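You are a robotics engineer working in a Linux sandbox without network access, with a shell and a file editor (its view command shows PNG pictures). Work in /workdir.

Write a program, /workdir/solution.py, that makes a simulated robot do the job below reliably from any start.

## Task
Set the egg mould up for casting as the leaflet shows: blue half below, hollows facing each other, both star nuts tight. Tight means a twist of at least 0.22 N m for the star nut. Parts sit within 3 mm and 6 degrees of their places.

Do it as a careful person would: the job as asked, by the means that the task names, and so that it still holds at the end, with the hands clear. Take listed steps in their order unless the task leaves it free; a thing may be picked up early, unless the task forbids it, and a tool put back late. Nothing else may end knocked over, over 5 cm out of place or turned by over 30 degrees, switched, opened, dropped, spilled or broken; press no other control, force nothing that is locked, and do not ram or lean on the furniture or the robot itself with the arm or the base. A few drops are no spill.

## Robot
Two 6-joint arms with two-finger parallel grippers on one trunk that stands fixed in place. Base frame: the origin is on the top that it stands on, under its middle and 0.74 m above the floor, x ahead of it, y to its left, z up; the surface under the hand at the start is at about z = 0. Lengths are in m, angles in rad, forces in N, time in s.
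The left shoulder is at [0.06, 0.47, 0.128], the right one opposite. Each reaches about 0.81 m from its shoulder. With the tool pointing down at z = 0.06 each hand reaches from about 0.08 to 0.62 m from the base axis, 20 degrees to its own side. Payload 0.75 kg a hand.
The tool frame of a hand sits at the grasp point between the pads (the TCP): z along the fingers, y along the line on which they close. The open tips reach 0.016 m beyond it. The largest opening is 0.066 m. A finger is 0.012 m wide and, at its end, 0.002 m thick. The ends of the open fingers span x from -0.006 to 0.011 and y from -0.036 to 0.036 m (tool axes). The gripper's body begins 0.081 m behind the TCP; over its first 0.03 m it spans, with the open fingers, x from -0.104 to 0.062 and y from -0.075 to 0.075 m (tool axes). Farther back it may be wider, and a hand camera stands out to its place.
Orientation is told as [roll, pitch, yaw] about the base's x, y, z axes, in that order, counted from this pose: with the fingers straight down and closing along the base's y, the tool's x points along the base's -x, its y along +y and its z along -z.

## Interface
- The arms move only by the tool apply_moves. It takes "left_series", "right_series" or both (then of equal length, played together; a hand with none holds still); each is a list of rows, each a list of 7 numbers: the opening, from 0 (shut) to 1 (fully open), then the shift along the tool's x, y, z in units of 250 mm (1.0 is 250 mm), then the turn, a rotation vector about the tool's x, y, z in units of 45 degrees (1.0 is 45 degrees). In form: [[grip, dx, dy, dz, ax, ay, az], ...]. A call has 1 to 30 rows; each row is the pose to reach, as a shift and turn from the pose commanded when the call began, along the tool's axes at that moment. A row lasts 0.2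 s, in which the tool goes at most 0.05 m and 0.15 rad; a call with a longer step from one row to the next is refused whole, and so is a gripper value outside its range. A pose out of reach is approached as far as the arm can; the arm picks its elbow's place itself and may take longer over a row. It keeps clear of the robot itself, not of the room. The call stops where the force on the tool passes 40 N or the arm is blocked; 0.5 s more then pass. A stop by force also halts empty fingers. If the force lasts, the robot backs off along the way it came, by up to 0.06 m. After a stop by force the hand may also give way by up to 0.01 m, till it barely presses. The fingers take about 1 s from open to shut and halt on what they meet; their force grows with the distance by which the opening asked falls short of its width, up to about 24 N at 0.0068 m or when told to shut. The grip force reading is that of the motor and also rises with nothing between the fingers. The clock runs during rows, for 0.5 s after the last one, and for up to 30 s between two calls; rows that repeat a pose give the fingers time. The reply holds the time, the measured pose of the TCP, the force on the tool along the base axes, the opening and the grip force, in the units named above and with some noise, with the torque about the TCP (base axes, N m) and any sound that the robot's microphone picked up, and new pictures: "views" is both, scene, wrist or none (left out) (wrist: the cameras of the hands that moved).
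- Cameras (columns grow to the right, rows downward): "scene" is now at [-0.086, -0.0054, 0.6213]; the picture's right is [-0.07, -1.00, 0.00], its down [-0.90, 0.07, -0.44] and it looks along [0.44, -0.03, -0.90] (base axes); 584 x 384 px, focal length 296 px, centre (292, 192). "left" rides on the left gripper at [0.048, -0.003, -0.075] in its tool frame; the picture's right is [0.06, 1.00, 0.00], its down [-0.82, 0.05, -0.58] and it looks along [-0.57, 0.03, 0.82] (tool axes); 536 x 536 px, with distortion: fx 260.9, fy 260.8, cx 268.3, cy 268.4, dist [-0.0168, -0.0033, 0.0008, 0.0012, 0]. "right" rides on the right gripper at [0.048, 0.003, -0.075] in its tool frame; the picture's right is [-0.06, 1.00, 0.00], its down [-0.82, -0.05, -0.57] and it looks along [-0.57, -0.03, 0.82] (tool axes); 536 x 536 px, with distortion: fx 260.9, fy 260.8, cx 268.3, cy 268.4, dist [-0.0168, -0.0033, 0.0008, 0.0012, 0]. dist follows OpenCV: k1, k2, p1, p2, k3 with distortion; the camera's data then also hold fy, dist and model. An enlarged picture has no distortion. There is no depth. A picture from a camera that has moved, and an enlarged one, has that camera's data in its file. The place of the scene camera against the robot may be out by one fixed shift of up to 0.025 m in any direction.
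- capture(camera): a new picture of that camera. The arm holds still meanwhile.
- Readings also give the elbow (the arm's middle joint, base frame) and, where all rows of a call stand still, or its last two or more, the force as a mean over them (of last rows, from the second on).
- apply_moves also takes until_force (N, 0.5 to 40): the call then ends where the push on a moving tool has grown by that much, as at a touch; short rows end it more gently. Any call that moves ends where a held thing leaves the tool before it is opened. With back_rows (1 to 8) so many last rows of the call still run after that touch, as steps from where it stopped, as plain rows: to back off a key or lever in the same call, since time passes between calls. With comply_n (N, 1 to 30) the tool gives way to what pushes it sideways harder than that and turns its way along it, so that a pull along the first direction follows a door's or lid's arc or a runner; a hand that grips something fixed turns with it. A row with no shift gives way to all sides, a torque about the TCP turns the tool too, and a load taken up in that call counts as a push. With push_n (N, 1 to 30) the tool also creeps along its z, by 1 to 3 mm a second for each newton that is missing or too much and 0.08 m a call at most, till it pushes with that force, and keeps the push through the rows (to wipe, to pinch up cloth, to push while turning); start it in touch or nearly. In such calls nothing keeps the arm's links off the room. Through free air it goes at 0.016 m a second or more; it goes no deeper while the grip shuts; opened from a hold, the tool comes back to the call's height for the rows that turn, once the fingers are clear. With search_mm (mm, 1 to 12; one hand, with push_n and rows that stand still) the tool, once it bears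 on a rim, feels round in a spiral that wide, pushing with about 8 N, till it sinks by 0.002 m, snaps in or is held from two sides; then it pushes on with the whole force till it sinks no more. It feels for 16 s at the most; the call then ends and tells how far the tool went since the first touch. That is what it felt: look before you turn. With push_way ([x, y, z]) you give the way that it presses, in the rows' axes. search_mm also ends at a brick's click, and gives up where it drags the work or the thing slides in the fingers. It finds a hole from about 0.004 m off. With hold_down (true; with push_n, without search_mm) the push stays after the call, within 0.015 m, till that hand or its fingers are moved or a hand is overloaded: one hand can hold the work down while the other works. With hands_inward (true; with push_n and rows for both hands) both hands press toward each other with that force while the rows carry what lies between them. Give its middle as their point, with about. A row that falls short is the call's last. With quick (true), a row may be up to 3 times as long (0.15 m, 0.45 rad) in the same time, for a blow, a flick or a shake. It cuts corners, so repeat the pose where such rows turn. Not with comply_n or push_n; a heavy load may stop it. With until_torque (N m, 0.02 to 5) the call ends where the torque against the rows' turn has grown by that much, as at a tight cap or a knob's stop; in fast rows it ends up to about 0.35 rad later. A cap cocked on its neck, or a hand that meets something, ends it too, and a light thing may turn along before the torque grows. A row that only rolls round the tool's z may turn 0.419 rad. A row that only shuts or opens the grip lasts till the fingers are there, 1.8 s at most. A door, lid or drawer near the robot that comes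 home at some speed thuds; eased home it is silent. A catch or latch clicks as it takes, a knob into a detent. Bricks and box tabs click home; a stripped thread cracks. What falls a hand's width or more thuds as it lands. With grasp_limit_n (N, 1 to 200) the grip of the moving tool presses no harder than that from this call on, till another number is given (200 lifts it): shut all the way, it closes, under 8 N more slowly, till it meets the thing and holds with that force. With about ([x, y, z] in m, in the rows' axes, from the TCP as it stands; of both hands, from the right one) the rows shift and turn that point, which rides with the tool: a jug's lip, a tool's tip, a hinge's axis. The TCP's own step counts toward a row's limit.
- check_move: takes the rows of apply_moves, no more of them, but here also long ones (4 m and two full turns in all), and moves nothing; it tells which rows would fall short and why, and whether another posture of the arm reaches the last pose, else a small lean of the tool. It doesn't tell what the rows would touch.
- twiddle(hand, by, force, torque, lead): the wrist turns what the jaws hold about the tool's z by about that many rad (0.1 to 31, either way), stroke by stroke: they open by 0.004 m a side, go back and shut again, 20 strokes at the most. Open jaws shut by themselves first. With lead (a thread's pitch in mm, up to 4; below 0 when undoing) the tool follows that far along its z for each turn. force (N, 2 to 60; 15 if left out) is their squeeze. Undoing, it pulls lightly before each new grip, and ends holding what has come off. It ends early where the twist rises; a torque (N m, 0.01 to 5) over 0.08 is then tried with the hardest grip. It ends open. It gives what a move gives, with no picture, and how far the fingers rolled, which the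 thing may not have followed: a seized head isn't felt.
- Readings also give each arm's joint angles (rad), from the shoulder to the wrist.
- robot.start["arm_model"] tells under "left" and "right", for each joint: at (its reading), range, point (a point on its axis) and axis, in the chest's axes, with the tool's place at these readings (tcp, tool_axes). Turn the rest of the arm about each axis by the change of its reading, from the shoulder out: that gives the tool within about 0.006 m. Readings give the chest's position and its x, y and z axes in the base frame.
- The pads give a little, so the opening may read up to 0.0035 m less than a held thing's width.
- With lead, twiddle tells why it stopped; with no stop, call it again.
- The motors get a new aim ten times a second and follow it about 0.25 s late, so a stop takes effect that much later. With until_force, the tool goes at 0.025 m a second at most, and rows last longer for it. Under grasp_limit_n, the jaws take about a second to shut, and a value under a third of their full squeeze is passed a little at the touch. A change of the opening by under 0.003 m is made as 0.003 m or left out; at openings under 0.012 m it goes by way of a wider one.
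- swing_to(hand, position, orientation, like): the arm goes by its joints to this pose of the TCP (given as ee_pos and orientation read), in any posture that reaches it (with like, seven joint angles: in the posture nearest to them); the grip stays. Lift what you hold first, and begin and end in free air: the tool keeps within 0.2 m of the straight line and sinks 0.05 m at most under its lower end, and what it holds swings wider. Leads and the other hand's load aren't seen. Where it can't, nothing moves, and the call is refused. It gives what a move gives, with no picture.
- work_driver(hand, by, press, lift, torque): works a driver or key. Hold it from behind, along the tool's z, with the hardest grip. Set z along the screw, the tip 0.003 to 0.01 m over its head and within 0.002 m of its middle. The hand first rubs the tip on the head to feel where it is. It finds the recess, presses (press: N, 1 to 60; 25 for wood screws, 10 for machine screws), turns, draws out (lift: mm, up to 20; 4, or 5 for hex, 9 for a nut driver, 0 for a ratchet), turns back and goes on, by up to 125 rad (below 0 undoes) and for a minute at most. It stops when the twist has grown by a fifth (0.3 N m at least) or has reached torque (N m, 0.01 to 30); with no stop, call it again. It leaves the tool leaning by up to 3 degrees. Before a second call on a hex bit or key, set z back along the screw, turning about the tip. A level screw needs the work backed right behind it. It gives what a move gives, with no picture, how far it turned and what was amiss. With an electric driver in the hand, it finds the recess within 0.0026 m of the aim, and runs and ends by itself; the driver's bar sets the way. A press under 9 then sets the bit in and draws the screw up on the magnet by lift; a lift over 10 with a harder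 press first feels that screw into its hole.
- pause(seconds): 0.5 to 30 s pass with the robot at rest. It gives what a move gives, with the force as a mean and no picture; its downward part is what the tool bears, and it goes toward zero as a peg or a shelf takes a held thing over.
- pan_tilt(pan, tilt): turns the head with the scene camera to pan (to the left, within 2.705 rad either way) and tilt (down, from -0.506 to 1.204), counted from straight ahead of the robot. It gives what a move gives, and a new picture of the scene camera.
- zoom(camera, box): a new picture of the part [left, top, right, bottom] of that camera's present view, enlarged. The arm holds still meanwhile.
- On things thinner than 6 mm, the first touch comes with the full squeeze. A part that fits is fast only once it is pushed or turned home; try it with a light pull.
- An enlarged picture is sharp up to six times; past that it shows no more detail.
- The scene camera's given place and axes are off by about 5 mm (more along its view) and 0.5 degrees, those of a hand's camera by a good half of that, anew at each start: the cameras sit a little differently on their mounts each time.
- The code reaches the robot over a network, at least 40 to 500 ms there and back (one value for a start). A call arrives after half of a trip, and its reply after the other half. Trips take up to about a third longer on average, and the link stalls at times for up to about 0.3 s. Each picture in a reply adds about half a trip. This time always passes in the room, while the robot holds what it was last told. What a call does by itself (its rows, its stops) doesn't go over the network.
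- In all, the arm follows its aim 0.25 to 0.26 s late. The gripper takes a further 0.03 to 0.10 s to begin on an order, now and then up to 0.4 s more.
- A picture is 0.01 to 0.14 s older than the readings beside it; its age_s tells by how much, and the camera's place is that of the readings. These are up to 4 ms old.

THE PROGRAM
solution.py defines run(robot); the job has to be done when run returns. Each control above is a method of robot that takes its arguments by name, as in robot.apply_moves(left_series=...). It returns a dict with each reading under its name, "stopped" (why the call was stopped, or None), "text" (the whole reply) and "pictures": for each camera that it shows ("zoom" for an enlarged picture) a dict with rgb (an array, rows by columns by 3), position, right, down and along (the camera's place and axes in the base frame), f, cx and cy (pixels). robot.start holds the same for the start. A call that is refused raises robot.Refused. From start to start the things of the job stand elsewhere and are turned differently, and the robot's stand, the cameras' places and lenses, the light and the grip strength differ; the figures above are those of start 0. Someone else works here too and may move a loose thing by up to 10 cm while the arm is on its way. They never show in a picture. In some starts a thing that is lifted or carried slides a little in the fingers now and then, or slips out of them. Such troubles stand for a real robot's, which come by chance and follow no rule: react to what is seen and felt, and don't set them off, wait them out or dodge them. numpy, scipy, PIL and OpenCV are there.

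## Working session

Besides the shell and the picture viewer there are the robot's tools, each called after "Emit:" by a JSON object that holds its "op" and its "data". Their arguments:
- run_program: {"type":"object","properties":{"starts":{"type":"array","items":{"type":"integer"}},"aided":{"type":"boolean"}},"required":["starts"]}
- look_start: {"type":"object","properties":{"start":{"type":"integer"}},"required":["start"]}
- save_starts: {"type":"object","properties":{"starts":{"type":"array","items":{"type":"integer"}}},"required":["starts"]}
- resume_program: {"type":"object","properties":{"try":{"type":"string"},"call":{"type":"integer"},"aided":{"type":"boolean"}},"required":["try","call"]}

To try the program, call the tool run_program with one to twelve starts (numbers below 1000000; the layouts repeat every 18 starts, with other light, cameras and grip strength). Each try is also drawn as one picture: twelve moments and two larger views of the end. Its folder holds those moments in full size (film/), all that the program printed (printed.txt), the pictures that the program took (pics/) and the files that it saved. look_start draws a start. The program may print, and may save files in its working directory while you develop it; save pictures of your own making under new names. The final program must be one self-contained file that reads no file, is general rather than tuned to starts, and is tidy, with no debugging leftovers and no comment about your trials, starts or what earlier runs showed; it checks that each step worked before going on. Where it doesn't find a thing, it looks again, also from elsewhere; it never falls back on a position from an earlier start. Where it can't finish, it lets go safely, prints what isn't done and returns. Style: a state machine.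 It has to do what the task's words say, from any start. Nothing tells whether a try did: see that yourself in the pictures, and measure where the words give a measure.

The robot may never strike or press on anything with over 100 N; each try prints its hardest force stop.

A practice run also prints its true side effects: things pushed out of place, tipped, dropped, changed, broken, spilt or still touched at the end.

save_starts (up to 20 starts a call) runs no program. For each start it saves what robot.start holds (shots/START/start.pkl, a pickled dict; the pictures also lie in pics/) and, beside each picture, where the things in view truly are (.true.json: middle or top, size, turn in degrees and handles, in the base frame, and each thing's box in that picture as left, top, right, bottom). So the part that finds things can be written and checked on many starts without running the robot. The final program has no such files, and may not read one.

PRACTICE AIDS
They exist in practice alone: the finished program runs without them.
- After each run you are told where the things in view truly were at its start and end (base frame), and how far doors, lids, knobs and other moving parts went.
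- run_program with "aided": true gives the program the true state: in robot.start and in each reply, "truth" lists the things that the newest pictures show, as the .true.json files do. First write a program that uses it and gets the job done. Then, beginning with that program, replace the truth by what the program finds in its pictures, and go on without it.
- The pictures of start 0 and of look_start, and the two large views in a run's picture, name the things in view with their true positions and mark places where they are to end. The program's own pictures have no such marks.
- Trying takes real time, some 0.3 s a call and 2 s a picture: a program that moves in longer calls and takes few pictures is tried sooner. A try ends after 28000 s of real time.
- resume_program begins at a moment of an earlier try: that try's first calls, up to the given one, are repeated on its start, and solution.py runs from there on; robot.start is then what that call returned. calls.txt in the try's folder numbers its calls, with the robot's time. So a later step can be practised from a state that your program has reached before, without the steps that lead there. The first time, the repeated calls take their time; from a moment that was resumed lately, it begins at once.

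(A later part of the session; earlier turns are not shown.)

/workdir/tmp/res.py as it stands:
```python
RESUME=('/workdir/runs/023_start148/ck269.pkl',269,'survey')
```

```bash
cd /workdir && cat src/h_bench.py
```

```text
# ---------------------------------------------------------------- the bench and the things on it

MAST = Lathe([(52, 0), (52, 8), (44, 9), (44, 25), (27, 26), (27, 110)], rings=[])
SHOULDER = Lathe([(107, 0), (107, 10), (84, 11), (84, 150), (60, 200)], rings=[])
TABLE = (-0.03, 0, 0), (0.3, 0.15, 0.08)
CELL = 2 * MM
GRID = np.dstack(np.meshgrid(np.arange(-0.06, 0.68, CELL), np.arange(-0.66, 0.6, CELL), indexing="ij"))


def stitch(pictures):
    """One view from enlarged pictures that were taken from one place."""
    f = pictures[0]["f"]
    low = np.min([np.array([-p["cx"], -p["cy"]]) * f / p["f"] for p in pictures], 0)
    high = np.max([(p["rgb"].shape[1::-1] - np.array([p["cx"], p["cy"]])) * f / p["f"] for p in pictures], 0)
    size = np.round(high - low).astype(int)
    canvas = np.zeros((size[1], size[0], 3), np.uint8)
    for p in pictures:
        k = f / p["f"]
        M = np.array([[k, 0, -low[0] - 0.5 - k * (p["cx"] - 0.5)], [0, k, -low[1] - 0.5 - k * (p["cy"] - 0.5)]])
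        cv2.warpAffine(np.ascontiguousarray(p["rgb"][..., :3]), M, tuple(size), canvas, cv2.INTER_CUBIC, cv2.BORDER_TRANSPARENT)
    return View({**pictures[0], "rgb": canvas, "cx": -low[0], "cy": -low[1]})


def shows_wrong_face(view, T):
    """Whether a nut at T, in the camera's axes, shows its bright hub where its plain top should be, or the reverse."""
    hub_first = T[:3, 2] @ unit(T[:3, 3])
    rings = np.array([np.c_[circle(12) * radius, np.full(12, z if hub_first > 0 else 17)] for radius, z in ((6.7, 0), (13, 3.7))])
    hub, rim = np.median(sample(view.smooth, view.project(carry(T, rings * MM)))[..., 0], 1) + 6
    return abs(hub_first) > 0.4 and (hub > 1.45 * rim) != (hub_first > 0)


class Plan:
    """A picture as seen from straight above, with colours counted against the table's."""

    def __init__(self, eye, table, earlier=None):
        self.eye, self.earlier = eye, earlier
        light = np.log(eye.view.smooth + 6)
        pixels = self.pixels(0)
        self.inside = eye.view.within(pixels, 2)
        table = table & self.inside & (pixels[..., 1] < eye.view.size[1] * (0.5 if eye.arm else 1))
        if not table.any():
            raise Trouble("the table is not in sight")
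        r, g, b = (light - np.median(sample(light, pixels)[table], 0)).transpose(2, 0, 1)
        self.tones = np.dstack([(r + g + b) / 3, r - b, g - (r + b) / 2])

    def pixels(self, level):
        return self.eye.view.project(carry(inv(self.eye.place()), np.dstack([GRID, np.full(GRID.shape[:2], level)])))

    def likeness(self, colour, level):
        """How well each cell matches the colour. Bright steel has none: it is what has changed, or is not table."""
        if colour is None and self.earlier is None:
            return self.inside - self.likeness(TABLE, level)
        tones = sample(self.tones, self.pixels(level))
        if colour is None:
            off = np.square(0.12 / (norm(tones - sample(self.earlier.tones, self.earlier.pixels(level))) + 1e-3))
        else:
            off = np.square((tones[..., None, :] - colour[0]) / colour[1]).sum(-1).min(-1)
        return (self.inside / (1 + off ** 3)).astype(np.float32)

    def covered(self, things, level):
        """The cells in which the picture shows one of the things."""
        view = self.eye.view
        mask = np.zeros(view.size[::-1], np.uint8)
        for thing in things:
            outline = view.project(carry(self.eye.sight(thing)[0], thing.kind.points))
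            cv2.fillConvexPoly(mask, cv2.convexHull(outline.astype(np.int32)), 1)
        return sample(cv2.dilate(mask, np.ones((7, 7))), self.pixels(level)) > 0

    def spots(self, kind, rest, count, known):
        """Where the kind's colour fills its outline best, leaving out the known things: (score, x, y, heading)."""
        face = carry(rest, [kind.face.low, kind.face.high])
        standing = is_standing(rest)
        level = face[:, 2].max() - 0.5 * MM if standing else face[:, 2].mean()
        like = self.likeness(kind.colour, level) * ~self.covered(known, level)
        apart = int((0.5 * level + 4 * MM) / CELL)
        half = int(norm(kind.face.high - kind.face.low) / 2 / CELL) + apart + 5
        patch = np.dstack(np.meshgrid(*[np.arange(-half, half + 1) * CELL] * 2, [level], indexing="ij")).reshape(-1, 3)
        headings = np.arange(0, np.pi, 2.5 / half) if isinstance(kind.face, Slab) or kind is GUIDE else [0.0]
        best, turn = np.zeros_like(like), np.zeros_like(like)
        for a in headings:
            inside = kind.face.distance(carry(inv(flat(0, 0, a) @ rest), patch)).reshape(2 * half + 1, -1) < 0
            if kind is SPOUT and rest is not ORIGIN or kind in (SPACER, NUT) and not standing:     # it shows a round patch
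                inside = norm(patch[:, :2]).reshape(inside.shape) < 0.8 * kind.high[0]
            away = cv2.distanceTransform(np.uint8(~inside), cv2.DIST_L2, 3)
            ring = (away > apart) & (away <= apart + 4)
            score = cv2.filter2D(like, -1, np.float32(inside / inside.sum() - ring / ring.sum()), borderType=cv2.BORDER_CONSTANT)
            best, turn = np.maximum(best, score), np.where(score > best, a, turn)
        for _ in range(count):
            i, j = np.unravel_index(best.argmax(), best.shape)
            if best[i, j] > 0.2:
                yield best[i, j], *GRID[i, j], turn[i, j]
            local = (GRID - GRID[i, j]) @ rot((0, 0, turn[i, j]))[:2, :2]
            best[(np.abs(local) < np.abs(carry(rest, kind.face.points)[:, :2]).max(0) + 8 * MM).all(-1)] = 0


class Bench:
    """Finds the things, keeps their poses up to date, and tells how near a hand comes to them."""

    STOCK = (BLUE, PINK, BASE, LEAFLET, BLOCK, PLATE, JACKET, JACKET, GUIDE, GUIDE,
             SPOUT, SPOUT, SPACER, SPACER, NUT, NUT, CORE, CORE)
    CREEP = doubt(0.1, 0.1, 0.15, 0.1)      # how a thing moves in the fingers between two looks

    def __init__(self, robot):
        self.robot, self.belief = robot, Belief()
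        self.arms = [Arm(robot, hand, self.belief) for hand in HANDS]
        self.head = Error(self.belief, doubt(13, 20, 0.7, 0.7))
        self.things = [Thing(self.belief, kind) for kind in self.STOCK]
        self.base, self.block, self.leaflet = (self.all(kind)[0] for kind in (BASE, BLOCK, LEAFLET))
        self.bare, self.first, self.mirages = np.zeros(GRID.shape[:2], bool), None, []

    def all(self, kind):
        return [thing for thing in self.things if thing.kind is kind]

    # -- single things in a picture

    def fit(self, eye, thing, slack=None):
        """Fits the thing in the picture, allowing for what is not known and for the slack in its pose."""
        guess, links = eye.sight(thing)
        prior = 1.5 * self.belief.variance(links) + thing.about_middle(doubt(0.5, 0.5, 0.2, 0.2), guess)
        if slack is not None:
            prior += links[0][1] @ thing.about_middle(slack) @ links[0][1].T
        fit = Fit([eye.view], thing.body(), guess, prior, eye.in_front(thing, guess, self.things))
        if thing.kind is NUT and not (thing.seat or thing.arm) and shows_wrong_face(eye.view, fit.pose):
            fit.support = 0.0
        return fit

    def riders(self, thing):
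        return [t for t in self.things if t.seat and thing is self.base]

    def loosen(self, thing, slack):
        self.belief.loosen(thing, thing.about_middle(slack), self.riders(thing))

    def shove(self, thing, motion):
        for moved in [thing] + self.riders(thing):
            moved.pose = motion @ moved.pose

    def accept(self, eye, thing, fit, slack=None):
        if slack is not None:
            self.loosen(thing, slack)
        noise = thing.about_middle(doubt(0.08, 0.15, 0.05, 0.03), fit.guess)
        depth = carry(fit.guess, thing.kind.middle) * 0.2 * MM / thing.kind.face.high[1]    # blur makes things look wider
        noise[:3, :3] += np.outer(depth, depth)
        self.belief.absorb(eye.sight(thing)[1], noise, fit)

    def observe(self, eye, thing, slack=None, jump=None, least=0.45):
        """Updates the thing's pose from the picture; false if it does not show there.

        jump: a wider slack, which holds only if the thing then fits clearly better or the narrow one is overstrained.
        """
        fit = self.fit(eye, thing, slack)
        if jump is not None and (fit.support < 0.9 or fit.surprise > 3):
            wide = self.fit(eye, thing, jump)
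            clearer = wide.support > fit.support + 0.1 and wide.evidence() > fit.evidence() + 4
            if wide.surprise < 3.2 and (clearer or fit.surprise > 3 and wide.support > fit.support - 0.03):
                fit, slack = wide, jump
        seen = bool(fit.support > least and fit.count >= 16 and fit.surprise < min(5, 2.5 + fit.count / 20))
        if seen:
            self.accept(eye, thing, fit, slack)
        return seen

    def find_spin(self, eye, nut, slack):
        """Turns the nut's pose about its axis to where its lobes fit the picture best."""
        start, fits = nut.pose, []
        for turn in range(-24, 25, 12):
            nut.pose = start @ flat(0, 0, turn * DEG)
            fit = self.fit(eye, nut, slack)
            fits.append((fit.support - 0.01 * fit.surprise ** 2, turn))
        nut.pose = start @ flat(0, 0, max(fits)[1] * DEG)

    def overturned(self, eye, half):
        """Whether a mould half lies the wrong way up: the blue one has to show its hollows, the pink one its back."""
        T = eye.sight(half)[0]
        fit = Fit([eye.view], [(HOLLOWS, ORIGIN)], T, doubt(0.7, 0.7, 0.3, 0.3), eye.in_front(half, T, self.things))
        return fit.count >= 30 and (fit.support > 0.6) != (half.kind is BLUE)

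    def anchor(self, eye, things):
        """Fits the things as one, so that no small piece of a thing misleads a camera whose place is vague."""
        guess, links = eye.sight(things[0])
        body = [(solid, inv(guess) @ eye.sight(t)[0]) for t in things for solid, _ in t.kind.body]
        blockers = eye.blockers + [(solid, eye.sight(t)[0], 1.5 * MM) for t in self.things if t.arm for solid, _ in t.kind.body]
        for slack in (doubt(0.3, 0.3, 0.1, 0.1), doubt(6, 6, 2, 2)):
            prior = self.belief.variance(links) + links[-1][1] @ slack @ links[-1][1].T
            fit = Fit([eye.view], body, guess, 1.5 * prior + doubt(0.7, 0.7, 0.2, 0.2), blockers)
            if fit.support > 0.5 and fit.count >= 25:
                self.belief.loosen(eye.errors[-1], slack)
                self.belief.absorb(links, doubt(1, 1, 0.5, 0.5), fit)
                return True
        return False

    def look(self, arm, focus=None, slack=None, jump=None):
        """Updates all that is near the arm's camera, large things first, and gives those that showed."""
        eye = arm.eye()
        near = sorted((t for t in self.things if t.found and not t.arm and t.kind is not LEAFLET
                       and (t is focus or norm(t.middle() - arm.tool()[:3, 3]) < 0.12 + t.kind.radius)),
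                      key=lambda t: -t.kind.radius)
        seen = [arm.load] if arm.load and self.observe(eye, arm.load, self.CREEP, arm.slide()) else []
        loose = [t for t in near if not t.seat and t is not self.base]
        if near and (self.anchor(eye, near) or 0 < len(loose) < len(near) and self.anchor(eye, loose)):
            for t in near:
                if t is focus and t.kind is NUT and slack is not None:
                    self.find_spin(eye, t, slack)
                usual = None if t.seat else doubt(0.3, 0, 0, 0.1)
                if self.observe(eye, t, *((slack, jump) if t is focus else (usual,))):
                    seen.append(t)
        return seen

    # -- into the hand and out of it

    def take_up(self, arm, thing, T, grip):
        """The shut fingers have centred the thing, which lay at T, and set it square between them."""
        hold = inv(T) @ arm.tool()
        pinch = carry(grip.tool, grip.pinch)
        R = inv(hold)[:3, :3]
        across = R @ grip.tool[:3, 1]
        R = rot(np.cross(across, (0, 1, 0))) @ R
        held = pose(carry(inv(hold), pinch) * (1, 0, 1) - R @ pinch, R)
        J = lever(carry(held, pinch), held[:3, 3])
        self.belief.derive(thing, held, J @ spread(1.2 * MM, 0.3 * MM, 1.2 * MM, 1.5 * DEG, 2 * DEG, 1 * DEG) @ J.T)
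        thing.arm, arm.load = arm, thing

    def attach(self, thing, T, host):
        self.belief.derive(thing, T, thing.about_middle(doubt(0.55, 0.4, 0.4, 0.35), T), [(host, lever(host.pose[:3, 3], T[:3, 3]))])

    def lay_down(self, thing, T, seat=None):
        if seat:
            self.attach(thing, T, *self.all(seat.host))
            seat.thing = thing
        else:
            self.belief.derive(thing, T, thing.about_middle(doubt(3, 0.2, 0.5, 4), T))
        if thing.arm:
            thing.arm.load = None
        thing.arm, thing.seat = None, seat

    def unseat(self, thing):
        if thing.seat:
            thing.seat.thing, thing.seat.stops, thing.seat = None, 0, None

    def lose(self, thing):
        """The thing is no longer where it was; most likely it has fallen straight down."""
        self.unseat(thing)
        self.lay_down(thing, shifted(thing.place(), -UP * self.fall(thing)))
        thing.found, thing.hints = False, [(thing.pose, doubt(6, 4, 6, 6))]

    def doubt_sighting(self, thing):
        """The thing is not as it seemed to be; the same sight of it counts for less from now on."""
        self.mirages.append((thing.kind, thing.pose))
        self.lose(thing)

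    # -- the whole table from the head

    def head_eye(self, points, zoom):
        """One view of all the points, put together from pictures that are enlarged so many times."""
        whole = View(self.robot.pan_tilt(pan=0.0, tilt=0.95)["pictures"]["scene"])
        self.belief.loosen(self.head, doubt(0.3, 0.3, 0.1, 0.1))
        corners = whole.project(carry(inv(nudge(whole.given, self.head.value())), points))
        size = (whole.size / zoom).astype(int)
        low, high = np.clip(corners.min(0), 0, whole.size - size), np.minimum(corners.max(0), whole.size)
        starts = [np.linspace(a, b - n, max(1, int(np.ceil((b - a) / n)))).astype(int) for a, b, n in zip(low, high, size)]
        view = stitch([self.robot.zoom(camera="scene", box=[int(v) for v in (x, y, *size + (x, y))])["pictures"]["zoom"]
                       for x in starts[0] for y in starts[1]])
        return Eye(view, view.given, [self.head])

    def mould_eye(self, arms=()):
        """A close view of the mould from the head, past the given arms."""
        eye = self.head_eye(carry(self.base.pose, lattice((-165, -70, 0), (165, 70, 120))), 4.5)
        eye.blockers = [blocker for arm in arms for blocker in arm.blockers(eye.place())]
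        if not self.anchor(eye, [self.base] + self.riders(self.base)):
            raise Trouble("the mould is not where it was")
        self.observe(eye, self.base)
        return eye

    def suppose(self, eye, thing, T, cov):
        """Puts the thing where the picture suggests; an error in the camera's place slides it along the table."""
        ray = T[:3, 3] - eye.place()[:3, 3]
        slide = np.diag([1.0, 1, 1, 0, 0, 1])
        slide[:3, 2] -= ray / ray[2]
        J = slide @ lever(eye.pivot, T[:3, 3])
        if self.riders(thing) and T[:3, 0] @ thing.pose[:3, 0] < 0:
            T = T @ flat(0, 0, np.pi)
        moved = T @ inv(thing.pose)
        self.belief.derive(thing, T, thing.about_middle(cov, T), [(error, J) for error in eye.errors])
        for rider in self.riders(thing):
            self.attach(rider, moved @ rider.pose, thing)

    def guesses(self, plan, kind, fallen):
        """Poses that a thing of this kind may have, each with its covariance and its score for colour.

        fallen: those on top of other things or leaning on them, rather than those on the table or in the block.
        """
        if kind is GUIDE and not fallen:
            for y in (-27, 27) if self.block.found else ():
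                yield self.block.pose @ pose(np.array([-68, y, 4]) * MM), doubt(0.7, 0.5, 1.2, 0), 1.0
            return
        camera = plan.eye.place()[:3, 3]
        own = [t for thing in self.all(kind) if not thing.seat for t in [thing] + self.riders(thing)]
        known = [t for t in self.things if t.found and not t.arm and (t.kind is kind or not isinstance(t.kind.face, Slab))]
        for rest in kind.rests if self.first else kind.rests[:1]:
            standing, propped = is_standing(rest), is_propped(rest)
            turns = {0: [0], 1: [0, 180], 2: [0], 6: [0, 15, 30, 45]}[kind.folds] if standing or kind is GUIDE else range(0, 360, 20)
            cov = doubt(3, 2 if propped else 0.2, 7 if propped else 0.15 if standing else 1.5, 8 if len(turns) > 2 else 2)
            for score, x, y, heading in plan.spots(kind, rest, 3 + self.STOCK.count(kind), known):
                if any(hidden(solid, carry(inv(T), [(x, y, 0.01)]), carry(inv(T), camera), 0)[0] for solid, T in self.fixtures()):
                    continue
                score = min(1.0, 2 * score)
                for T in (flat(x, y, heading + turn * DEG) @ rest for turn in turns):
                    room = self.clearances(carry(T, kind.points), ignore=own).min()
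                    if fallen and not propped and room < (20 * MM if kind.folds == 2 else -2 * MM):
                        for perch in self.perches(kind, T, (camera - T[:3, 3]) / camera[2], own):
                            yield perch, doubt(4, 4, 5, 5), 0.9 * score
                    elif (not fallen or kind is GUIDE) and room > -8 * MM and (room < 6 * MM or not propped):
                        if kind is not LEAFLET or T[0, 1] > 0.7:
                            yield T, cov, score

    def perches(self, kind, T, ray, ignore):
        """Poses, up the line of sight from T, in which a thing would lie on others; a long one lies aslant."""
        if kind.folds != 2:
            while self.headroom(T, kind, ignore) < -2 * MM:
                T = shifted(T, ray * 3 * MM)
            yield T
            return
        foot = lattice(kind.low / MM, (*kind.high[:2] / MM, 0), 10)
        for rise in np.arange(6, 105, 6) * MM:
            here = shifted(T, ray * rise)
            ground = self.relief(carry(here, foot), ignore)
            pitch, roll, height = linprog((0, 0, 1), -np.c_[foot[:, :2], np.ones(len(foot))], -ground, bounds=(None, None)).x
            if height > 2 * MM and abs(height - rise) < 5 * MM:
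                yield here @ pose(UP * (height - rise), rot((np.arctan(roll), -np.arctan(pitch), 0)))

    def locate(self, eye, thing, guesses):
        """Takes the guess that fits the picture best and that no other thing of the kind has taken."""
        face = (thing.kind.face.low + thing.kind.face.high) / 2
        taken = [carry(other.place(), face) for other in self.all(thing.kind) if other.found]
        best, last = (0.0, None, None), thing.pose
        for T, cov, colour in guesses:
            colour *= 0.7 ** sum(kind is thing.kind and norm((T - other)[:3] @ (0, 0, kind.height, 1)) < 0.015
                                 and T[:3, 2] @ other[:3, 2] > 0.95 for kind, other in self.mirages)
            if colour > best[0] and all(norm(carry(T, face) - c) > 12 * MM for c in taken):
                self.suppose(eye, thing, T, cov)
                fit = self.fit(eye, thing)
                score = colour * fit.support * fit.count / (fit.count + 10) * (1 - 0.02 * fit.surprise ** 2)
                best = max(best, (score, T, cov), key=lambda b: b[0])
        if best[0] > 0.35:
            self.suppose(eye, thing, *best[1:])
            thing.found = self.observe(eye, thing)
        if thing.found:
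            thing.hints = []
        else:
            self.suppose(eye, thing, last, doubt(3, 0.2, 0.5, 4))
        return best[0]

    def seek(self, plan):
        """Seeks the things that are not found; those that the hands have lost may lie anywhere."""
        for kind in dict.fromkeys(thing.kind for thing in self.things if not thing.found and not thing.seat):
            missing = [thing for thing in self.all(kind) if not thing.found and not thing.seat]
            guesses = list(self.guesses(plan, kind, False))
            if kind.grips and self.first:
                guesses += self.guesses(plan, kind, True)
            for thing in missing:
                self.locate(plan.eye, thing, guesses + [(T, cov, 0.8) for T, cov in thing.hints])

    def survey(self, eye):
        """Confirms each loose thing where it was, and seeks those that are not there."""
        plan = Plan(eye, (np.abs(GRID - (0.3, 0)) < (0.22, 0.35)).all(-1), self.first)
        for thing in self.things:
            if thing.found and not thing.arm and not thing.seat:
                thing.found = self.observe(eye, thing, doubt(1.5, 0.1, 0.1, 1), least=0.55) or thing is self.leaflet
        if self.first is None:      # the first time, things are sought as they are laid out before any other way
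            self.seek(plan)
            self.first = plan
        self.seek(plan)
        self.bare = cv2.medianBlur(np.uint8(plan.likeness(TABLE, 0) > 0.5), 7) > 0

    def scan(self, arm):
        """Seeks the things that are not found with a hand's camera."""
        eye = arm.eye()
        known = [t for t in self.things if t.found and not t.arm and t is not self.leaflet]
        if known:
            self.anchor(eye, known)
        self.seek(Plan(eye, self.bare))

    # -- obstacles

    def fixtures(self):
        found = [(MAST, ORIGIN)] + [(SHOULDER, flat(*arm.chain.shoulder[:2])) for arm in self.arms]
        return found + [(LEAFLET_STAND, self.leaflet.pose)] * self.leaflet.found

    def clearances(self, points, girth=0.0, ignore=()):
        """The distances, up to 3 cm, from balls round the points to each thing and fixture."""
        girth, found = np.broadcast_to(girth, len(points)), [0.03]
        things = [(t.kind, t.pose) for t in self.things if t.found and not t.arm and t not in ignore]
        for solid, T in self.fixtures() + things:
            p = carry(inv(T), points)
            near = (np.maximum(solid.low - p, p - solid.high).max(1) - girth) < 0.03
            if near.any():
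                found.append((solid.distance(p[near]) - girth[near]).min())
        return np.array(found)

    def headroom(self, T, kind, ignore):
        """How far a thing of the kind at T would be from the table and from all else."""
        points = carry(T, kind.points)
        return min(points[:, 2].min(), self.clearances(points, ignore=ignore).min())

    def relief(self, points, ignore):
        """The height of the things that stand at each of the points."""
        levels = np.arange(0, 110, 3) * MM
        columns = np.dstack(np.broadcast_arrays(points[:, :1], points[:, 1:2], levels))
        filled = np.zeros(columns.shape[:2], bool)
        for t in self.things:
            if t.found and not t.arm and t not in ignore and norm((points - t.middle())[:, :2]).min() < t.kind.radius:
                filled |= t.kind.distance(carry(inv(t.pose), columns)) < 1.5 * MM
        return (filled * levels).max(1)

    def fall(self, thing):
        """How far the thing is above what lies under it."""
        drop = 0.0
        while self.headroom(shifted(thing.place(), -UP * drop), thing.kind, [thing]) > 1.5 * MM:
            drop += MM
        return drop
```

```bash
cd /workdir && cat dev/log.py dev/rs.sh dev/ins.py dev/mk.sh; ls; python3 dev/ins.py 027 | grep -i -A3 jacket | head -120
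```

```text
# ======== dev logging
import time as _time
_L=open('log.txt','w'); _S={'n':0,'clock':0,'truth':None,'img':None,'eye':None,'calls':0}
np.set_printoptions(precision=1,suppress=True,linewidth=200,floatmode='fixed')
def LOG(*a): print(*a,file=_L,flush=True)
def _d(d): return f'{d[:3]*1e3}{np.degrees(d[3:])}'
def _flush():
    if _S['img'] is not None: cv2.imwrite(f"v{_S['n']:03d}.jpg",_S['img'][...,::-1],[1,88])
    _S['img']=None
def _draw(eye,thing,fit,ok):
    if _S['eye'] is not eye:
        _flush(); _S['eye']=eye; _S['n']+=1; _S['sc']=2 if eye.arm else 1
        _S['img']=cv2.resize(eye.view.rgb,None,fx=_S['sc'],fy=_S['sc'],interpolation=cv2.INTER_CUBIC)
    if _S['img'] is None: return
    p=carry(fit.pose,fit.outline(fit.pose)[0])
    for u in eye.view.project(p[p[:,2]>0.01]):
        u=(u+0.5)*_S['sc']-0.5
        if abs(u).max()<5000: cv2.circle(_S['img'],(int(u[0]*16),int(u[1]*16)),20,((255,255,0) if thing.arm else (0,255,0)) if ok else (255,0,0),-1,cv2.LINE_AA,4)
_fit=Bench.fit
def _f(s,eye,t,*a,**k):
    f=_fit(s,eye,t,*a,**k); _S['fits'].append(f); return f
Bench.fit=_f; _S['fits']=[]; _S['all']=[]; _S['caps']=0
_acc=Bench.accept
def _ac(s,eye,t,f,*a,**k):
    _S['fit']=f; _acc(s,eye,t,f,*a,**k)
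    if eye.arm: _S['all'].append((_S['caps'],t.kind.name,bool(t.arm),bool(t.seat),f.pose,f.support,f.count,eye.arm.mount,eye.arm.opening))
Bench.accept=_ac
_obs=Bench.observe
def _o(s,eye,t,*a,**k):
    _S['fits']=[]; _S['fit']=None; r=_obs(s,eye,t,*a,**k); f=_S['fit'] or _S['fits'][0]
    if f is not _S['fits'][0]: LOG(f"    JUMP from s{_S['fits'][0].support:.2f}")
    _draw(eye,t,f,r); d=gap(f.pose,f.guess)
    R=eye.place()[:3,:3] if not t.arm else t.arm.mount[:3,:3]
    if f.count>=20 or t.arm: LOG(f"    v{_S['n']} {'held ' if t.arm else ''}{t.kind.name} {'ok' if r else 'NO'} s{f.support:.2f} n{f.count} u{f.surprise:.1f} {_d(axes(R)@d)}")
    return r
Bench.observe=_o
_anc=Bench.anchor
def _a(s,eye,things):
    g=eye.sight(things[0])[0]; r=_anc(s,eye,things); d=gap(eye.sight(things[0])[0],g)
    if not r or norm(d[:3])>2e-3: LOG('    anchor',r,len(things),_d(d))
    if not r: _S['eye']=eye; _flush(); _S['n']+=1; _S['sc']=2; _S['img']=cv2.resize(eye.view.rgb,None,fx=2,fy=2)
    return r
Bench.anchor=_a
def _brief(r,h):
    return {a.replace(h,''):b for a,b in r.items() if b is not None and not a.startswith(({'left':'right','right':'left'}[h],'chest','head','text','truth','pictures','clock')) and not any(w in a for w in ('joint','elbow','mean','grip_f','orient','ee_pos'))}
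class _R:
    def __init__(s,r): s._r=r; s.start=r.start; s.Refused=r.Refused
    def __getattr__(s,n):
        f=getattr(s._r,n)
        def g(**k):
            r=f(**k); _S['calls']+=1; _S['clock']=r.get('clock',_S['clock'])
            if n=='capture' and k['camera']!='scene': _S['caps']+=1
            if r.get('truth'): _S['truth']=r['truth']
            if r.get('stopped'): LOG('    STOPPED',n,r['stopped'])
            if r.get('sound'): LOG('    SOUND',r['sound'])
            if n=='check_move' and any('short' in a for a in r): LOG('    CHECK',len(list(k.values())[0]),[b for a,b in r.items() if 'short' in a])
            if 'push_n' in k or 'until_torque' in k or 'until_force' in k: LOG('    PUSH',{a:b for a,b in k.items() if 'series' not in a and a!='push_way'},_brief(r,'left' if 'left_series' in k else 'right'))
            if n=='twiddle': LOG('    twiddle',k,_brief(r,k['hand']))
            return r
        return g
def _wrap(name):
    f=getattr(Job,name)
    def g(s,*a,**k):
        LOG(f"{name} #{_S['calls']} t{_S['clock']:.0f}", *( [s.stance.arm.hand,s.thing.kind.name,'seat' if s.seat else 'relay',f"lean {np.degrees(np.arccos(-s.stance.tool[2,2])):.0f}",s.thing.middle()*1e3] if name=='approach' else []))
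        try: return f(s,*a,**k)
        except Exception as e: LOG('  EXC',repr(e)); raise
        finally: _flush()
    g.__name__=name; setattr(Job,name,g)
for _n in 'survey approach descend grasp carry_over put_down sight align insert start_nut screw back_off release withdraw finish recover search leave reroute report inspect push_home'.split():
    if hasattr(Job,_n): _wrap(_n)
_line=Arm.line
def _l(s,T,*a,**k):
    d0=gap(T,s.tool()); _line(s,T,*a,**k); LOG(f"      line {_d(d0)} left {_d(gap(T,s.tool()))}"+(' press' if k.get('press') else ''))
Arm.line=_l
_fing=Arm.fingers
def _g(s,w,*a,**k):
    T=s.read; r=_fing(s,w,*a,**k); LOG(f"      fingers {w*1e3:.0f} -> {s.opening*1e3:.1f} moved {_d(gap(s.read,T))}"); return r
Arm.fingers=_g
_h=Job.height
def _hh(s):
    r=_h(s)
    if r!=_S.get('h'): LOG(f'      height {r*1e3:.1f}')
    _S['h']=r; return r
Job.height=_hh
import pickle as _pk
_G=[k for k in globals().values() if isinstance(k,Kind)]; _G+=[g for k in _G for g in k.grips]
def _save(job):
    class P(_pk.Pickler):
        def persistent_id(s,o):
            if o is job.robot: return 'robot'
            if isinstance(o,Plan): return 'plan'
            if isinstance(o,Kind): return 'K'+o.name
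            if isinstance(o,Grip): return next(f'G{k.name}|{i}' for k in _G if isinstance(k,Kind) for i,g in enumerate(k.grips) if g is o)
            if isinstance(o,type) and o.__name__ in globals() and globals()[o.__name__] is o and o.__module__==Job.__module__: return 'C'+o.__name__
    with open(f"ck{_S['calls']}.pkl",'wb') as f: P(f).dump(job.__dict__)
    p=job.bench.first
    if p and not _S.get('first'):
        _S['first']=1; v=p.eye.view; _pk.dump((v.rgb,v.f,v.centre,v.given),open('first.pkl','wb'))
def _load(path,robot):
    K={k.name:k for k in _G if isinstance(k,Kind)}
    class U(_pk.Unpickler):
        def persistent_load(s,i):
            if i=='robot': return robot
            if i=='plan': return True
            if i[0]=='K': return K[i[1:]]
            if i[0]=='C': return globals()[i[1:]]
            a,b=i[1:].split('|'); return K[a].grips[min(int(b),len(K[a].grips)-1)]
    job=Job.__new__(Job); job.__dict__.update(U(open(path,'rb')).load())
    if job.bench.first:
        rgb,f,c,G=_pk.load(open(path.rsplit('/',1)[0]+'/first.pkl','rb'))
        v=View(dict(rgb=rgb,f=f[0],cx=c[0]+.5,cy=c[1]+.5,position=G[:3,3],right=G[:3,0],down=G[:3,1],along=G[:3,2]))
        job.bench.first=Plan(Eye(v,v.given,[job.bench.head]),(np.abs(GRID-(0.3,0))<(0.22,0.35)).all(-1))
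    return job
def _ck(name):
    f=getattr(Job,name)
    def g(s,*a,**k):
        _save(s); return f(s,*a,**k)
    g.__name__=name; setattr(Job,name,g)
for _n in ('approach','sight','survey','inspect'):
    if hasattr(Job,_n): _ck(_n)
_loc=Bench.locate
def _lc(s,eye,t,g):
    r=_loc(s,eye,t,g)
    if s.first or not t.found: LOG(f"    LOCATE {t.kind.name} {t.found} {r:.2f} of {len(g)} at {t.middle()*1e3} tilt {np.degrees(np.arccos(np.clip(t.pose[2,2],-1,1))):.0f}")
    return r
Bench.locate=_lc
import builtins as _bi
def print(*a,**k):
    if 'file' not in k: LOG('  PRINT',*a); a=(f"#{_S['calls']}",)+a
    _bi.print(*a,**k)
RESUME=None
_run=run
def run(robot):
    t0=_time.time()
    try:
        if RESUME:
            job=_load(RESUME[0],_R(robot)); _S['calls']=RESUME[1]; first=getattr(job,RESUME[2]); sv=Job.survey
            def once(s):
                Job.survey=sv; return first()
            Job.survey=once; job.run()
        else: _run(_R(robot))
    finally: _flush(); LOG('end',_S['calls'],_S['clock'],'real',round(_time.time()-t0)); _pk.dump(_S['all'],open('fits.pkl','wb'))
#!/bin/bash
# usage: rs.sh RUN START CALL STATE [extra files]
cd /workdir; d=$(ls -d /workdir/runs/$(printf %03d $1)_start$2|head -1)
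echo "RESUME=('$d/ck$3.pkl',$3,'$4')" > tmp/res.py; dev/mk.sh dev/log.py tmp/res.py "${@:5}"; ls $d/ck$3.pkl
# per insertion: part, heights, pushes, outcome
import sys,re,glob
for d in sorted(glob.glob(f'/workdir/runs/{int(sys.argv[1]):03d}_start*')):
    out=[];part='';on=False;L=open(d+'/log.txt').read().split('\n')
    for l in L:
        w=l.split()
        if not w: continue
        if w[0]=='approach': part=w[4][:3]+w[3][0].upper()
        if l[0]!=' ':
            if w[0]=='insert': on=True; out.append(f'| {part}{w[1]}')
            elif w[0]=='push_home': pass
            elif on: on=False; out.append({'release':'ok','start_nut':'ok','back_off':'BACK'}.get(w[0],w[0].upper()))
        elif on:
            if w[0]=='height': out.append(w[1])
            if w[0]=='PUSH': out.append('SEARCH' if 'search_mm' in l else 'PUSH')
    s=' '.join(out).split('|')
    if len(sys.argv)>2: s=[x for x in s if re.search(sys.argv[2],x)]
    print(d.split('/')[-1],'|'.join(s))
#!/bin/bash
cd /workdir; cat src/*.py "$@" > solution.py; python3 -m py_compile solution.py && wc -l solution.py
__pycache__
dev
pics
runs
shots
solution.py
src
start0
tmp
```

```bash
cd /workdir && python3 dev/ins.py 27 jac; for r in 23 24; do python3 dev/ins.py $r 'jac|pin'; done; ls runs | tail -40
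```

```text
027_start162  jacR#187 38.9 28.6 27.2 23.6 SEARCH 22.9 22.9 BACK | jacR#213 36.6 24.7 9.4 0.8 ok | jacL#256 15.7 4.4 1.8 ok 
027_start163  jacR#169 39.0 24.2 9.4 2.2 ok | jacL#215 16.6 4.5 0.8 ok 
027_start165  jacL#177 38.3 26.6 23.2 SEARCH 21.6 21.6 BACK | jacR#275 35.9 21.2 6.6 0.8 ok | jacR#318 15.9 4.0 1.1 ok 
027_start166  jacR#174 37.4 21.4 6.1 0.2 ok | jacL#209 13.9 2.1 0.2 ok 
027_start167  jacR#187 36.8 21.9 5.2 1.5 ok | jacL#230 15.3 3.5 1.1 ok 
027_start168  jacR#179 37.1 20.8 5.1 1.3 ok | jacL#218 16.1 3.5 0.6 ok 
027_start171  jacR#152 36.2 20.5 4.7 0.8 ok | jacL#188 16.1 4.0 0.9 ok 
027_start174  jacR#201 35.5 20.1 5.6 1.6 ok | jacL#236 15.4 3.8 2.2 ok 
027_start175  jacR#178 36.4 21.9 5.8 1.7 ok | jacL#210 18.2 6.6 2.0 ok 
027_start177  jacR#196 36.8 21.7 7.5 1.1 ok | jacL#233 14.8 2.6 2.3 ok 
027_start178  jacR#168 36.1 21.6 6.3 0.7 ok | jacL#201 13.6 2.9 1.0 ok 
027_start179  jacR#188 35.6 18.4 3.6 0.4 ok | jacL#233 14.5 5.1 1.3 ok 
023_start144  pinL#122 10.3 1.4 ok | jacR#154 35.5 23.2 7.1 1.6 ok | jacL#188 14.5 3.6 -0.2 ok 
023_start145  pinL#118 10.2 1.0 ok | jacR#152 34.1 18.4 3.5 1.8 ok | jacL#196 19.5 11.8 6.7 SEARCH 1.0 1.0 ok 
023_start147  pinL#132 9.6 1.1 ok | jacR#165 36.7 21.7 7.4 0.4 ok | jacL#199 14.5 3.3 1.1 ok 
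023_start148  pinL#128 8.3 0.5 ok | jacR#170 39.8 34.4 19.0 6.3 1.1 ok | jacL#208 15.3 4.9 0.5 ok 
023_start149  pinL#130 20.6 SEARCH 19.4 BACK | pinL#151 19.5 SEARCH 20.2 BACK | pinL#172 10.5 1.5 ok | jacR#212 35.3 19.8 3.6 0.5 ok | jacL#253 15.2 4.3 1.0 ok 
023_start150  pinL#121 20.7 SEARCH 19.5 BACK | pinL#145 21.1 SEARCH 20.0 BACK | pinL#165 19.4 SEARCH 1.9 1.9 2.0 ok | jacR#213 36.2 20.6 6.6 0.7 ok | jacL#256 15.3 5.0 1.8 ok 
023_start153  pinL#148 20.7 SEARCH 19.5 BACK | pinL#174 20.7 SEARCH 19.6 BACK | pinL#195 20.7 SEARCH 19.8 BACK | pinL#242 7.6 1.5 ok | jacR#275 36.1 20.3 4.0 1.1 ok | jacL#317 17.3 6.0 1.9 ok 
023_start156  pinL#129 11.0 1.8 ok | jacR#169 35.5 19.4 3.5 1.7 ok | jacL#203 15.1 3.2 2.8 ok 
023_start157  pinL#134 9.9 1.2 ok | jacR#169 36.0 20.9 5.6 0.5 ok | jacL#206 14.3 3.2 1.5 ok 
023_start159  pinL#127 9.5 0.9 ok | jacR#163 36.1 20.1 3.7 1.3 ok | jacL#200 14.8 2.1 2.0 ok 
023_start160  pinL#129 5.4 1.2 ok | jacR#162 37.8 23.3 8.9 0.8 ok | jacL#195 12.5 1.2 ok 
023_start161  pinL#128 9.4 1.0 ok | jacR#168 36.1 20.1 6.1 1.1 ok | jacL#205 14.6 3.7 2.1 ok 
016_start3
017_start0
018_start108
018_start109
018_start111
018_start120
019_start108
020_start126
020_start129
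020_start130
020_start135
021_start0
022_start126
023_start144
023_start145
023_start147
023_start148
023_start149
023_start150
023_start153
023_start156
023_start157
023_start159
023_start160
023_start161
024_start156
025_start148
026_start148
027_start162
027_start163
027_start165
027_start166
027_start167
027_start168
027_start171
027_start174
027_start175
027_start177
027_start178
027_start179Traceback (most recent call last):
  File "/workdir/dev/ins.py", line 4, in <module>
    out=[];part='';on=False;L=open(d+'/log.txt').read().split('\n')
                              ~~~~^^^^^^^^^^^^^^
FileNotFoundError: [Errno 2] No such file or directory: '/workdir/runs/024_start156/log.txt'
```

```bash
cd /workdir && awk '/^approach.*jacket/{c++} c>=1&&c<=1' runs/027_start162/log.txt | grep -v "v[0-9]* \(guide\|spacer\|star\|core\|spout\|pin block\|clamp\)" | cut -c1-230 | sed -n 20,150p
```

```text
    v54 base ok s0.78 n35 u0.9 [0.2 0.2 0.5][-0.3 -0.3  0.1]
    v54 pink half ok s0.88 n152 u1.0 [ 0.2  0.7 -0.3][-0.0  0.0  0.1]
align #179 t270
      line [ -0.4   2.3 -10.6][0.1 0.5 0.4] left [0.3 0.2 0.2][-0.1  0.0  0.2]
      line [0.3 0.2 0.2][-0.1  0.0  0.2] left [ 0.2  0.1 -0.2][ 0.0 -0.0 -0.2]
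    v55 held jacket ok s0.75 n202 u0.5 [ 0.3  0.0 -0.2][-0.1 -0.1 -0.0]
    v55 base ok s0.78 n33 u0.9 [0.3 0.0 0.6][-0.1 -0.0 -0.0]
    v55 pink half ok s0.89 n148 u0.6 [-0.1  0.1 -0.4][0.0 0.0 0.0]
      line [ 0.4  0.2 -5.1][ 0.1 -0.1 -0.2] left [-0.8 -0.9 -0.3][0.1 0.0 0.2]
      line [-0.8 -0.9 -0.3][0.1 0.0 0.2] left [-0.4 -0.0  1.5][0.2 0.0 0.2]
      line [-0.4 -0.0  1.5][0.2 0.0 0.2] left [0.4 0.1 0.3][ 0.1 -0.1  0.2]
      line [0.4 0.1 0.3][ 0.1 -0.1  0.2] left [-0.2 -0.0  0.0][-0.1 -0.0 -0.2]
    v56 held jacket ok s0.70 n202 u0.4 [ 0.1  0.0 -0.1][-0.1 -0.0  0.0]
    v56 base ok s0.85 n29 u0.9 [0.2 0.1 0.3][ 0.0 -0.2  0.0]
    v56 pink half ok s0.87 n126 u0.7 [ 0.2  0.0 -0.2][-0.1  0.0 -0.0]
insert #187 t280
      line [ -0.2   0.1 -13.1][-0.1 -0.2 -0.2] left [-0.3 -0.3 -2.8][-0.1  0.2 -0.0] press
      height 38.9
push_home #188 t283
      line [ -0.3  -0.3 -15.9][-0.1  0.2 -0.0] left [-0.4 -0.4 -5.3][-0.3  0.2  0.1] press
      height 28.6
      line [-0.4 -0.4 -9.3][-0.3  0.2  0.1] left [-0.4 -0.7 -7.6][-0.5  0.2  0.2] press
      height 27.2
push_home #190 t286
      line [ -0.4  -0.7 -15.3][-0.5  0.2  0.2] left [ -0.5  -1.6 -11.0][-0.9  0.3  0.2] press
      height 23.6
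    PUSH {'push_n': 10, 'search_mm': 4} {'_contact_force': [1.8, 9.9, 8.8], '_moment': [-0.32, 0.21, -0.12], '_opening': 0.0565, 'the  tool went since the first touch': [0.0013, 0.0066, -0.0011]}
    v57 held jacket NO s0.37 n102 u4.6 [ 0.8 -0.4  2.3][0.1 0.4 0.3]
    v57 base ok s0.80 n93 u1.4 [-0.4  0.7 -0.6][ 0.2  0.2 -0.1]
    v57 pink half ok s0.76 n116 u3.2 [ 1.2  0.4 -0.2][0.1 0.1 0.6]
      height 22.9
      height 22.9
back_off #193 t304
    v58 held jacket NO s0.41 n117 u2.1 [-0.2  0.2  0.6][0.0 0.3 0.4]
    v58 base ok s0.61 n92 u3.0 [-0.6 -0.9 -0.9][-0.4  0.3 -0.5]
    v58 pink half NO s0.32 n96 u1.0 [ 0.2 -0.4  0.2][0.1 0.0 0.1]
      line [-0.3  0.4 22.6][-1.0  0.3 -0.5] left [-2.8  6.9 -2.3][ 1.4 -0.7 -0.7]
    JUMP from s0.28
    v59 held jacket ok s0.68 n181 u3.1 [ 2.1  0.2 -1.7][-0.4 14.5  0.2]
    anchor False 6 [0.0 0.0 0.0][0.0 0.0 0.0]
    v60 base ok s0.68 n66 u3.8 [-0.2 -3.8 -0.2][-0.4 -0.0  0.1]
    v60 pink half NO s0.30 n111 u3.9 [ 1.9 -0.8  1.3][-0.1  0.1 -0.0]
      line [-3.1  2.8 15.8][15.7 -0.8 -0.4] left [-9.5  4.3  2.2][0.5 0.6 1.3]
sight #197 t311
    v61 held jacket ok s0.72 n203 u0.3 [-0.1 -0.0  0.1][-0.1 -0.0  0.0]
    anchor True 6 [-1.3 -2.6 -9.1][0.1 0.3 1.4]
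    v61 base ok s0.84 n39 u1.8 [ 0.2  2.0 -0.5][ 0.5 -0.7  0.0]
    v61 pink half ok s0.83 n108 u1.9 [ 0.7 -1.3  0.0][-0.1  0.0 -0.0]
align #198 t311
      line [-6.9 -5.1 -4.2][1.1 1.3 0.7] left [-2.3  3.2  1.8][0.5 0.0 0.5]
      line [-2.3  3.2  1.8][0.5 0.0 0.5] left [-1.9  1.1  0.0][-0.2 -0.2  0.3]
      line [-1.9  1.1  0.0][-0.2 -0.2  0.3] left [-2.3  2.1  0.4][ 0.2 -0.0  0.4]
      line [-2.3  2.1  0.4][ 0.2 -0.0  0.4] left [-1.3  0.9 -0.1][0.1 0.1 0.0]
    v62 held jacket ok s0.72 n204 u0.4 [-0.1  0.0  0.1][-0.1  0.0  0.0]
    v62 pink half ok s0.85 n127 u2.1 [ 0.8  0.1 -0.2][-0.1 -0.0 -0.3]
      line [-1.4  0.9 -5.1][ 0.1 -0.2  0.1] left [-2.1  0.3 -0.3][0.0 0.0 0.1]
      line [-2.1  0.3 -0.3][0.0 0.0 0.1] left [-2.1  0.2 -0.2][0.0 0.0 0.2]
      line [-2.1  0.2 -0.2][0.0 0.0 0.2] left [-1.1  0.4 -0.1][-0.0 -0.2 -0.1]
      line [-1.1  0.4 -0.1][-0.0 -0.2 -0.1] left [-0.9  0.0  0.3][-0.1  0.1 -0.2]
    v63 held jacket ok s0.72 n203 u0.5 [-0.0 -0.1  0.1][ 0.1 -0.0 -0.1]
    v63 pink half ok s0.83 n110 u2.0 [ 0.5 -0.3  0.3][-0.2 -0.0 -0.3]
      line [-1.2  0.1 -0.7][-0.1 -0.0 -0.2] left [-1.4  1.0 -0.2][ 0.1  0.2 -0.1]
      line [-1.4  1.0 -0.2][ 0.1  0.2 -0.1] left [ 0.3 -0.7 -0.5][0.1 0.1 0.3]
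      line [ 0.3 -0.7 -0.5][0.1 0.1 0.3] left [-0.4  0.3  1.2][0.0 0.1 0.2]
      line [-0.4  0.3  1.2][0.0 0.1 0.2] left [-0.9  0.1 -0.6][0.0 0.1 0.1]
    v64 held jacket ok s0.72 n204 u0.6 [-0.0  0.1  0.0][-0.2  0.0  0.1]
    v64 pink half ok s0.84 n113 u1.3 [ 0.5 -0.3  0.3][-0.1  0.0 -0.2]
insert #213 t330
      line [ -0.4   0.0 -12.5][-0.1  0.1 -0.0] left [-0.0  0.4 -0.5][ 0.0 -0.1  0.1] press
      height 36.6
push_home #214 t332
      line [ -0.0   0.4 -16.0][ 0.0 -0.1  0.1] left [-0.8  0.2 -3.9][-0.2 -0.1 -0.1] press
      height 24.7
push_home #215 t334
      line [ -0.8   0.2 -15.7][-0.2 -0.1 -0.1] left [ 0.4 -0.4 -0.6][-0.0 -0.2  0.2] press
      height 9.4
push_home #216 t336
      line [  0.4  -0.4 -16.3][-0.0 -0.2  0.2] left [-0.3 -1.0 -7.1][-0.5 -0.2  0.4] press
      height 0.8
release #217 t337
      fingers 66 -> 66.0 moved [0.3 0.2 0.1][ 0.1 -0.1 -0.1]
withdraw #219 t340
      line [ 0.0  0.0 35.0][0.0 0.0 0.0] left [-0.6 -1.5  0.0][-0.2  0.1 -0.3]
    v65 base ok s0.89 n107 u2.1 [-0.4  0.8 -1.1][ 0.1 -0.2 -0.3]
    JUMP from s0.98
    v65 jacket ok s1.00 n43 u0.8 [1.2 1.4 2.6][-0.2 -1.0  0.4]
    v65 pink half ok s0.86 n139 u3.1 [0.6 1.0 1.1][-0.2  0.0  0.3]
inspect #221 t342
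    anchor True 6 [ 5.8  0.4 -0.2][-0.0  0.4  0.1]
    v66 base ok s0.90 n283 u2.1 [-0.1 -1.6  0.1][ 0.2  0.0 -0.4]
    v66 blue half ok s0.94 n35 u1.6 [-0.2 -0.4  0.0][-0.2 -0.0  0.3]
    v66 pink half ok s0.94 n212 u2.7 [0.7 0.6 1.0][-0.2 -0.2  0.2]
    v66 jacket ok s0.84 n110 u1.2 [-0.4  0.6 -0.3][ 0.0 -0.8 -0.1]
```

```bash
cd /workdir && awk '/^approach.*jacket/{c++} c>=1&&c<=1' runs/027_start165/log.txt | grep -v "v[0-9]* \(guide\|spacer\|star\|core\|spout\|pin block\|clamp\)" | cut -c1-230 | sed -n 20,130p
```

```text
(no output)
```

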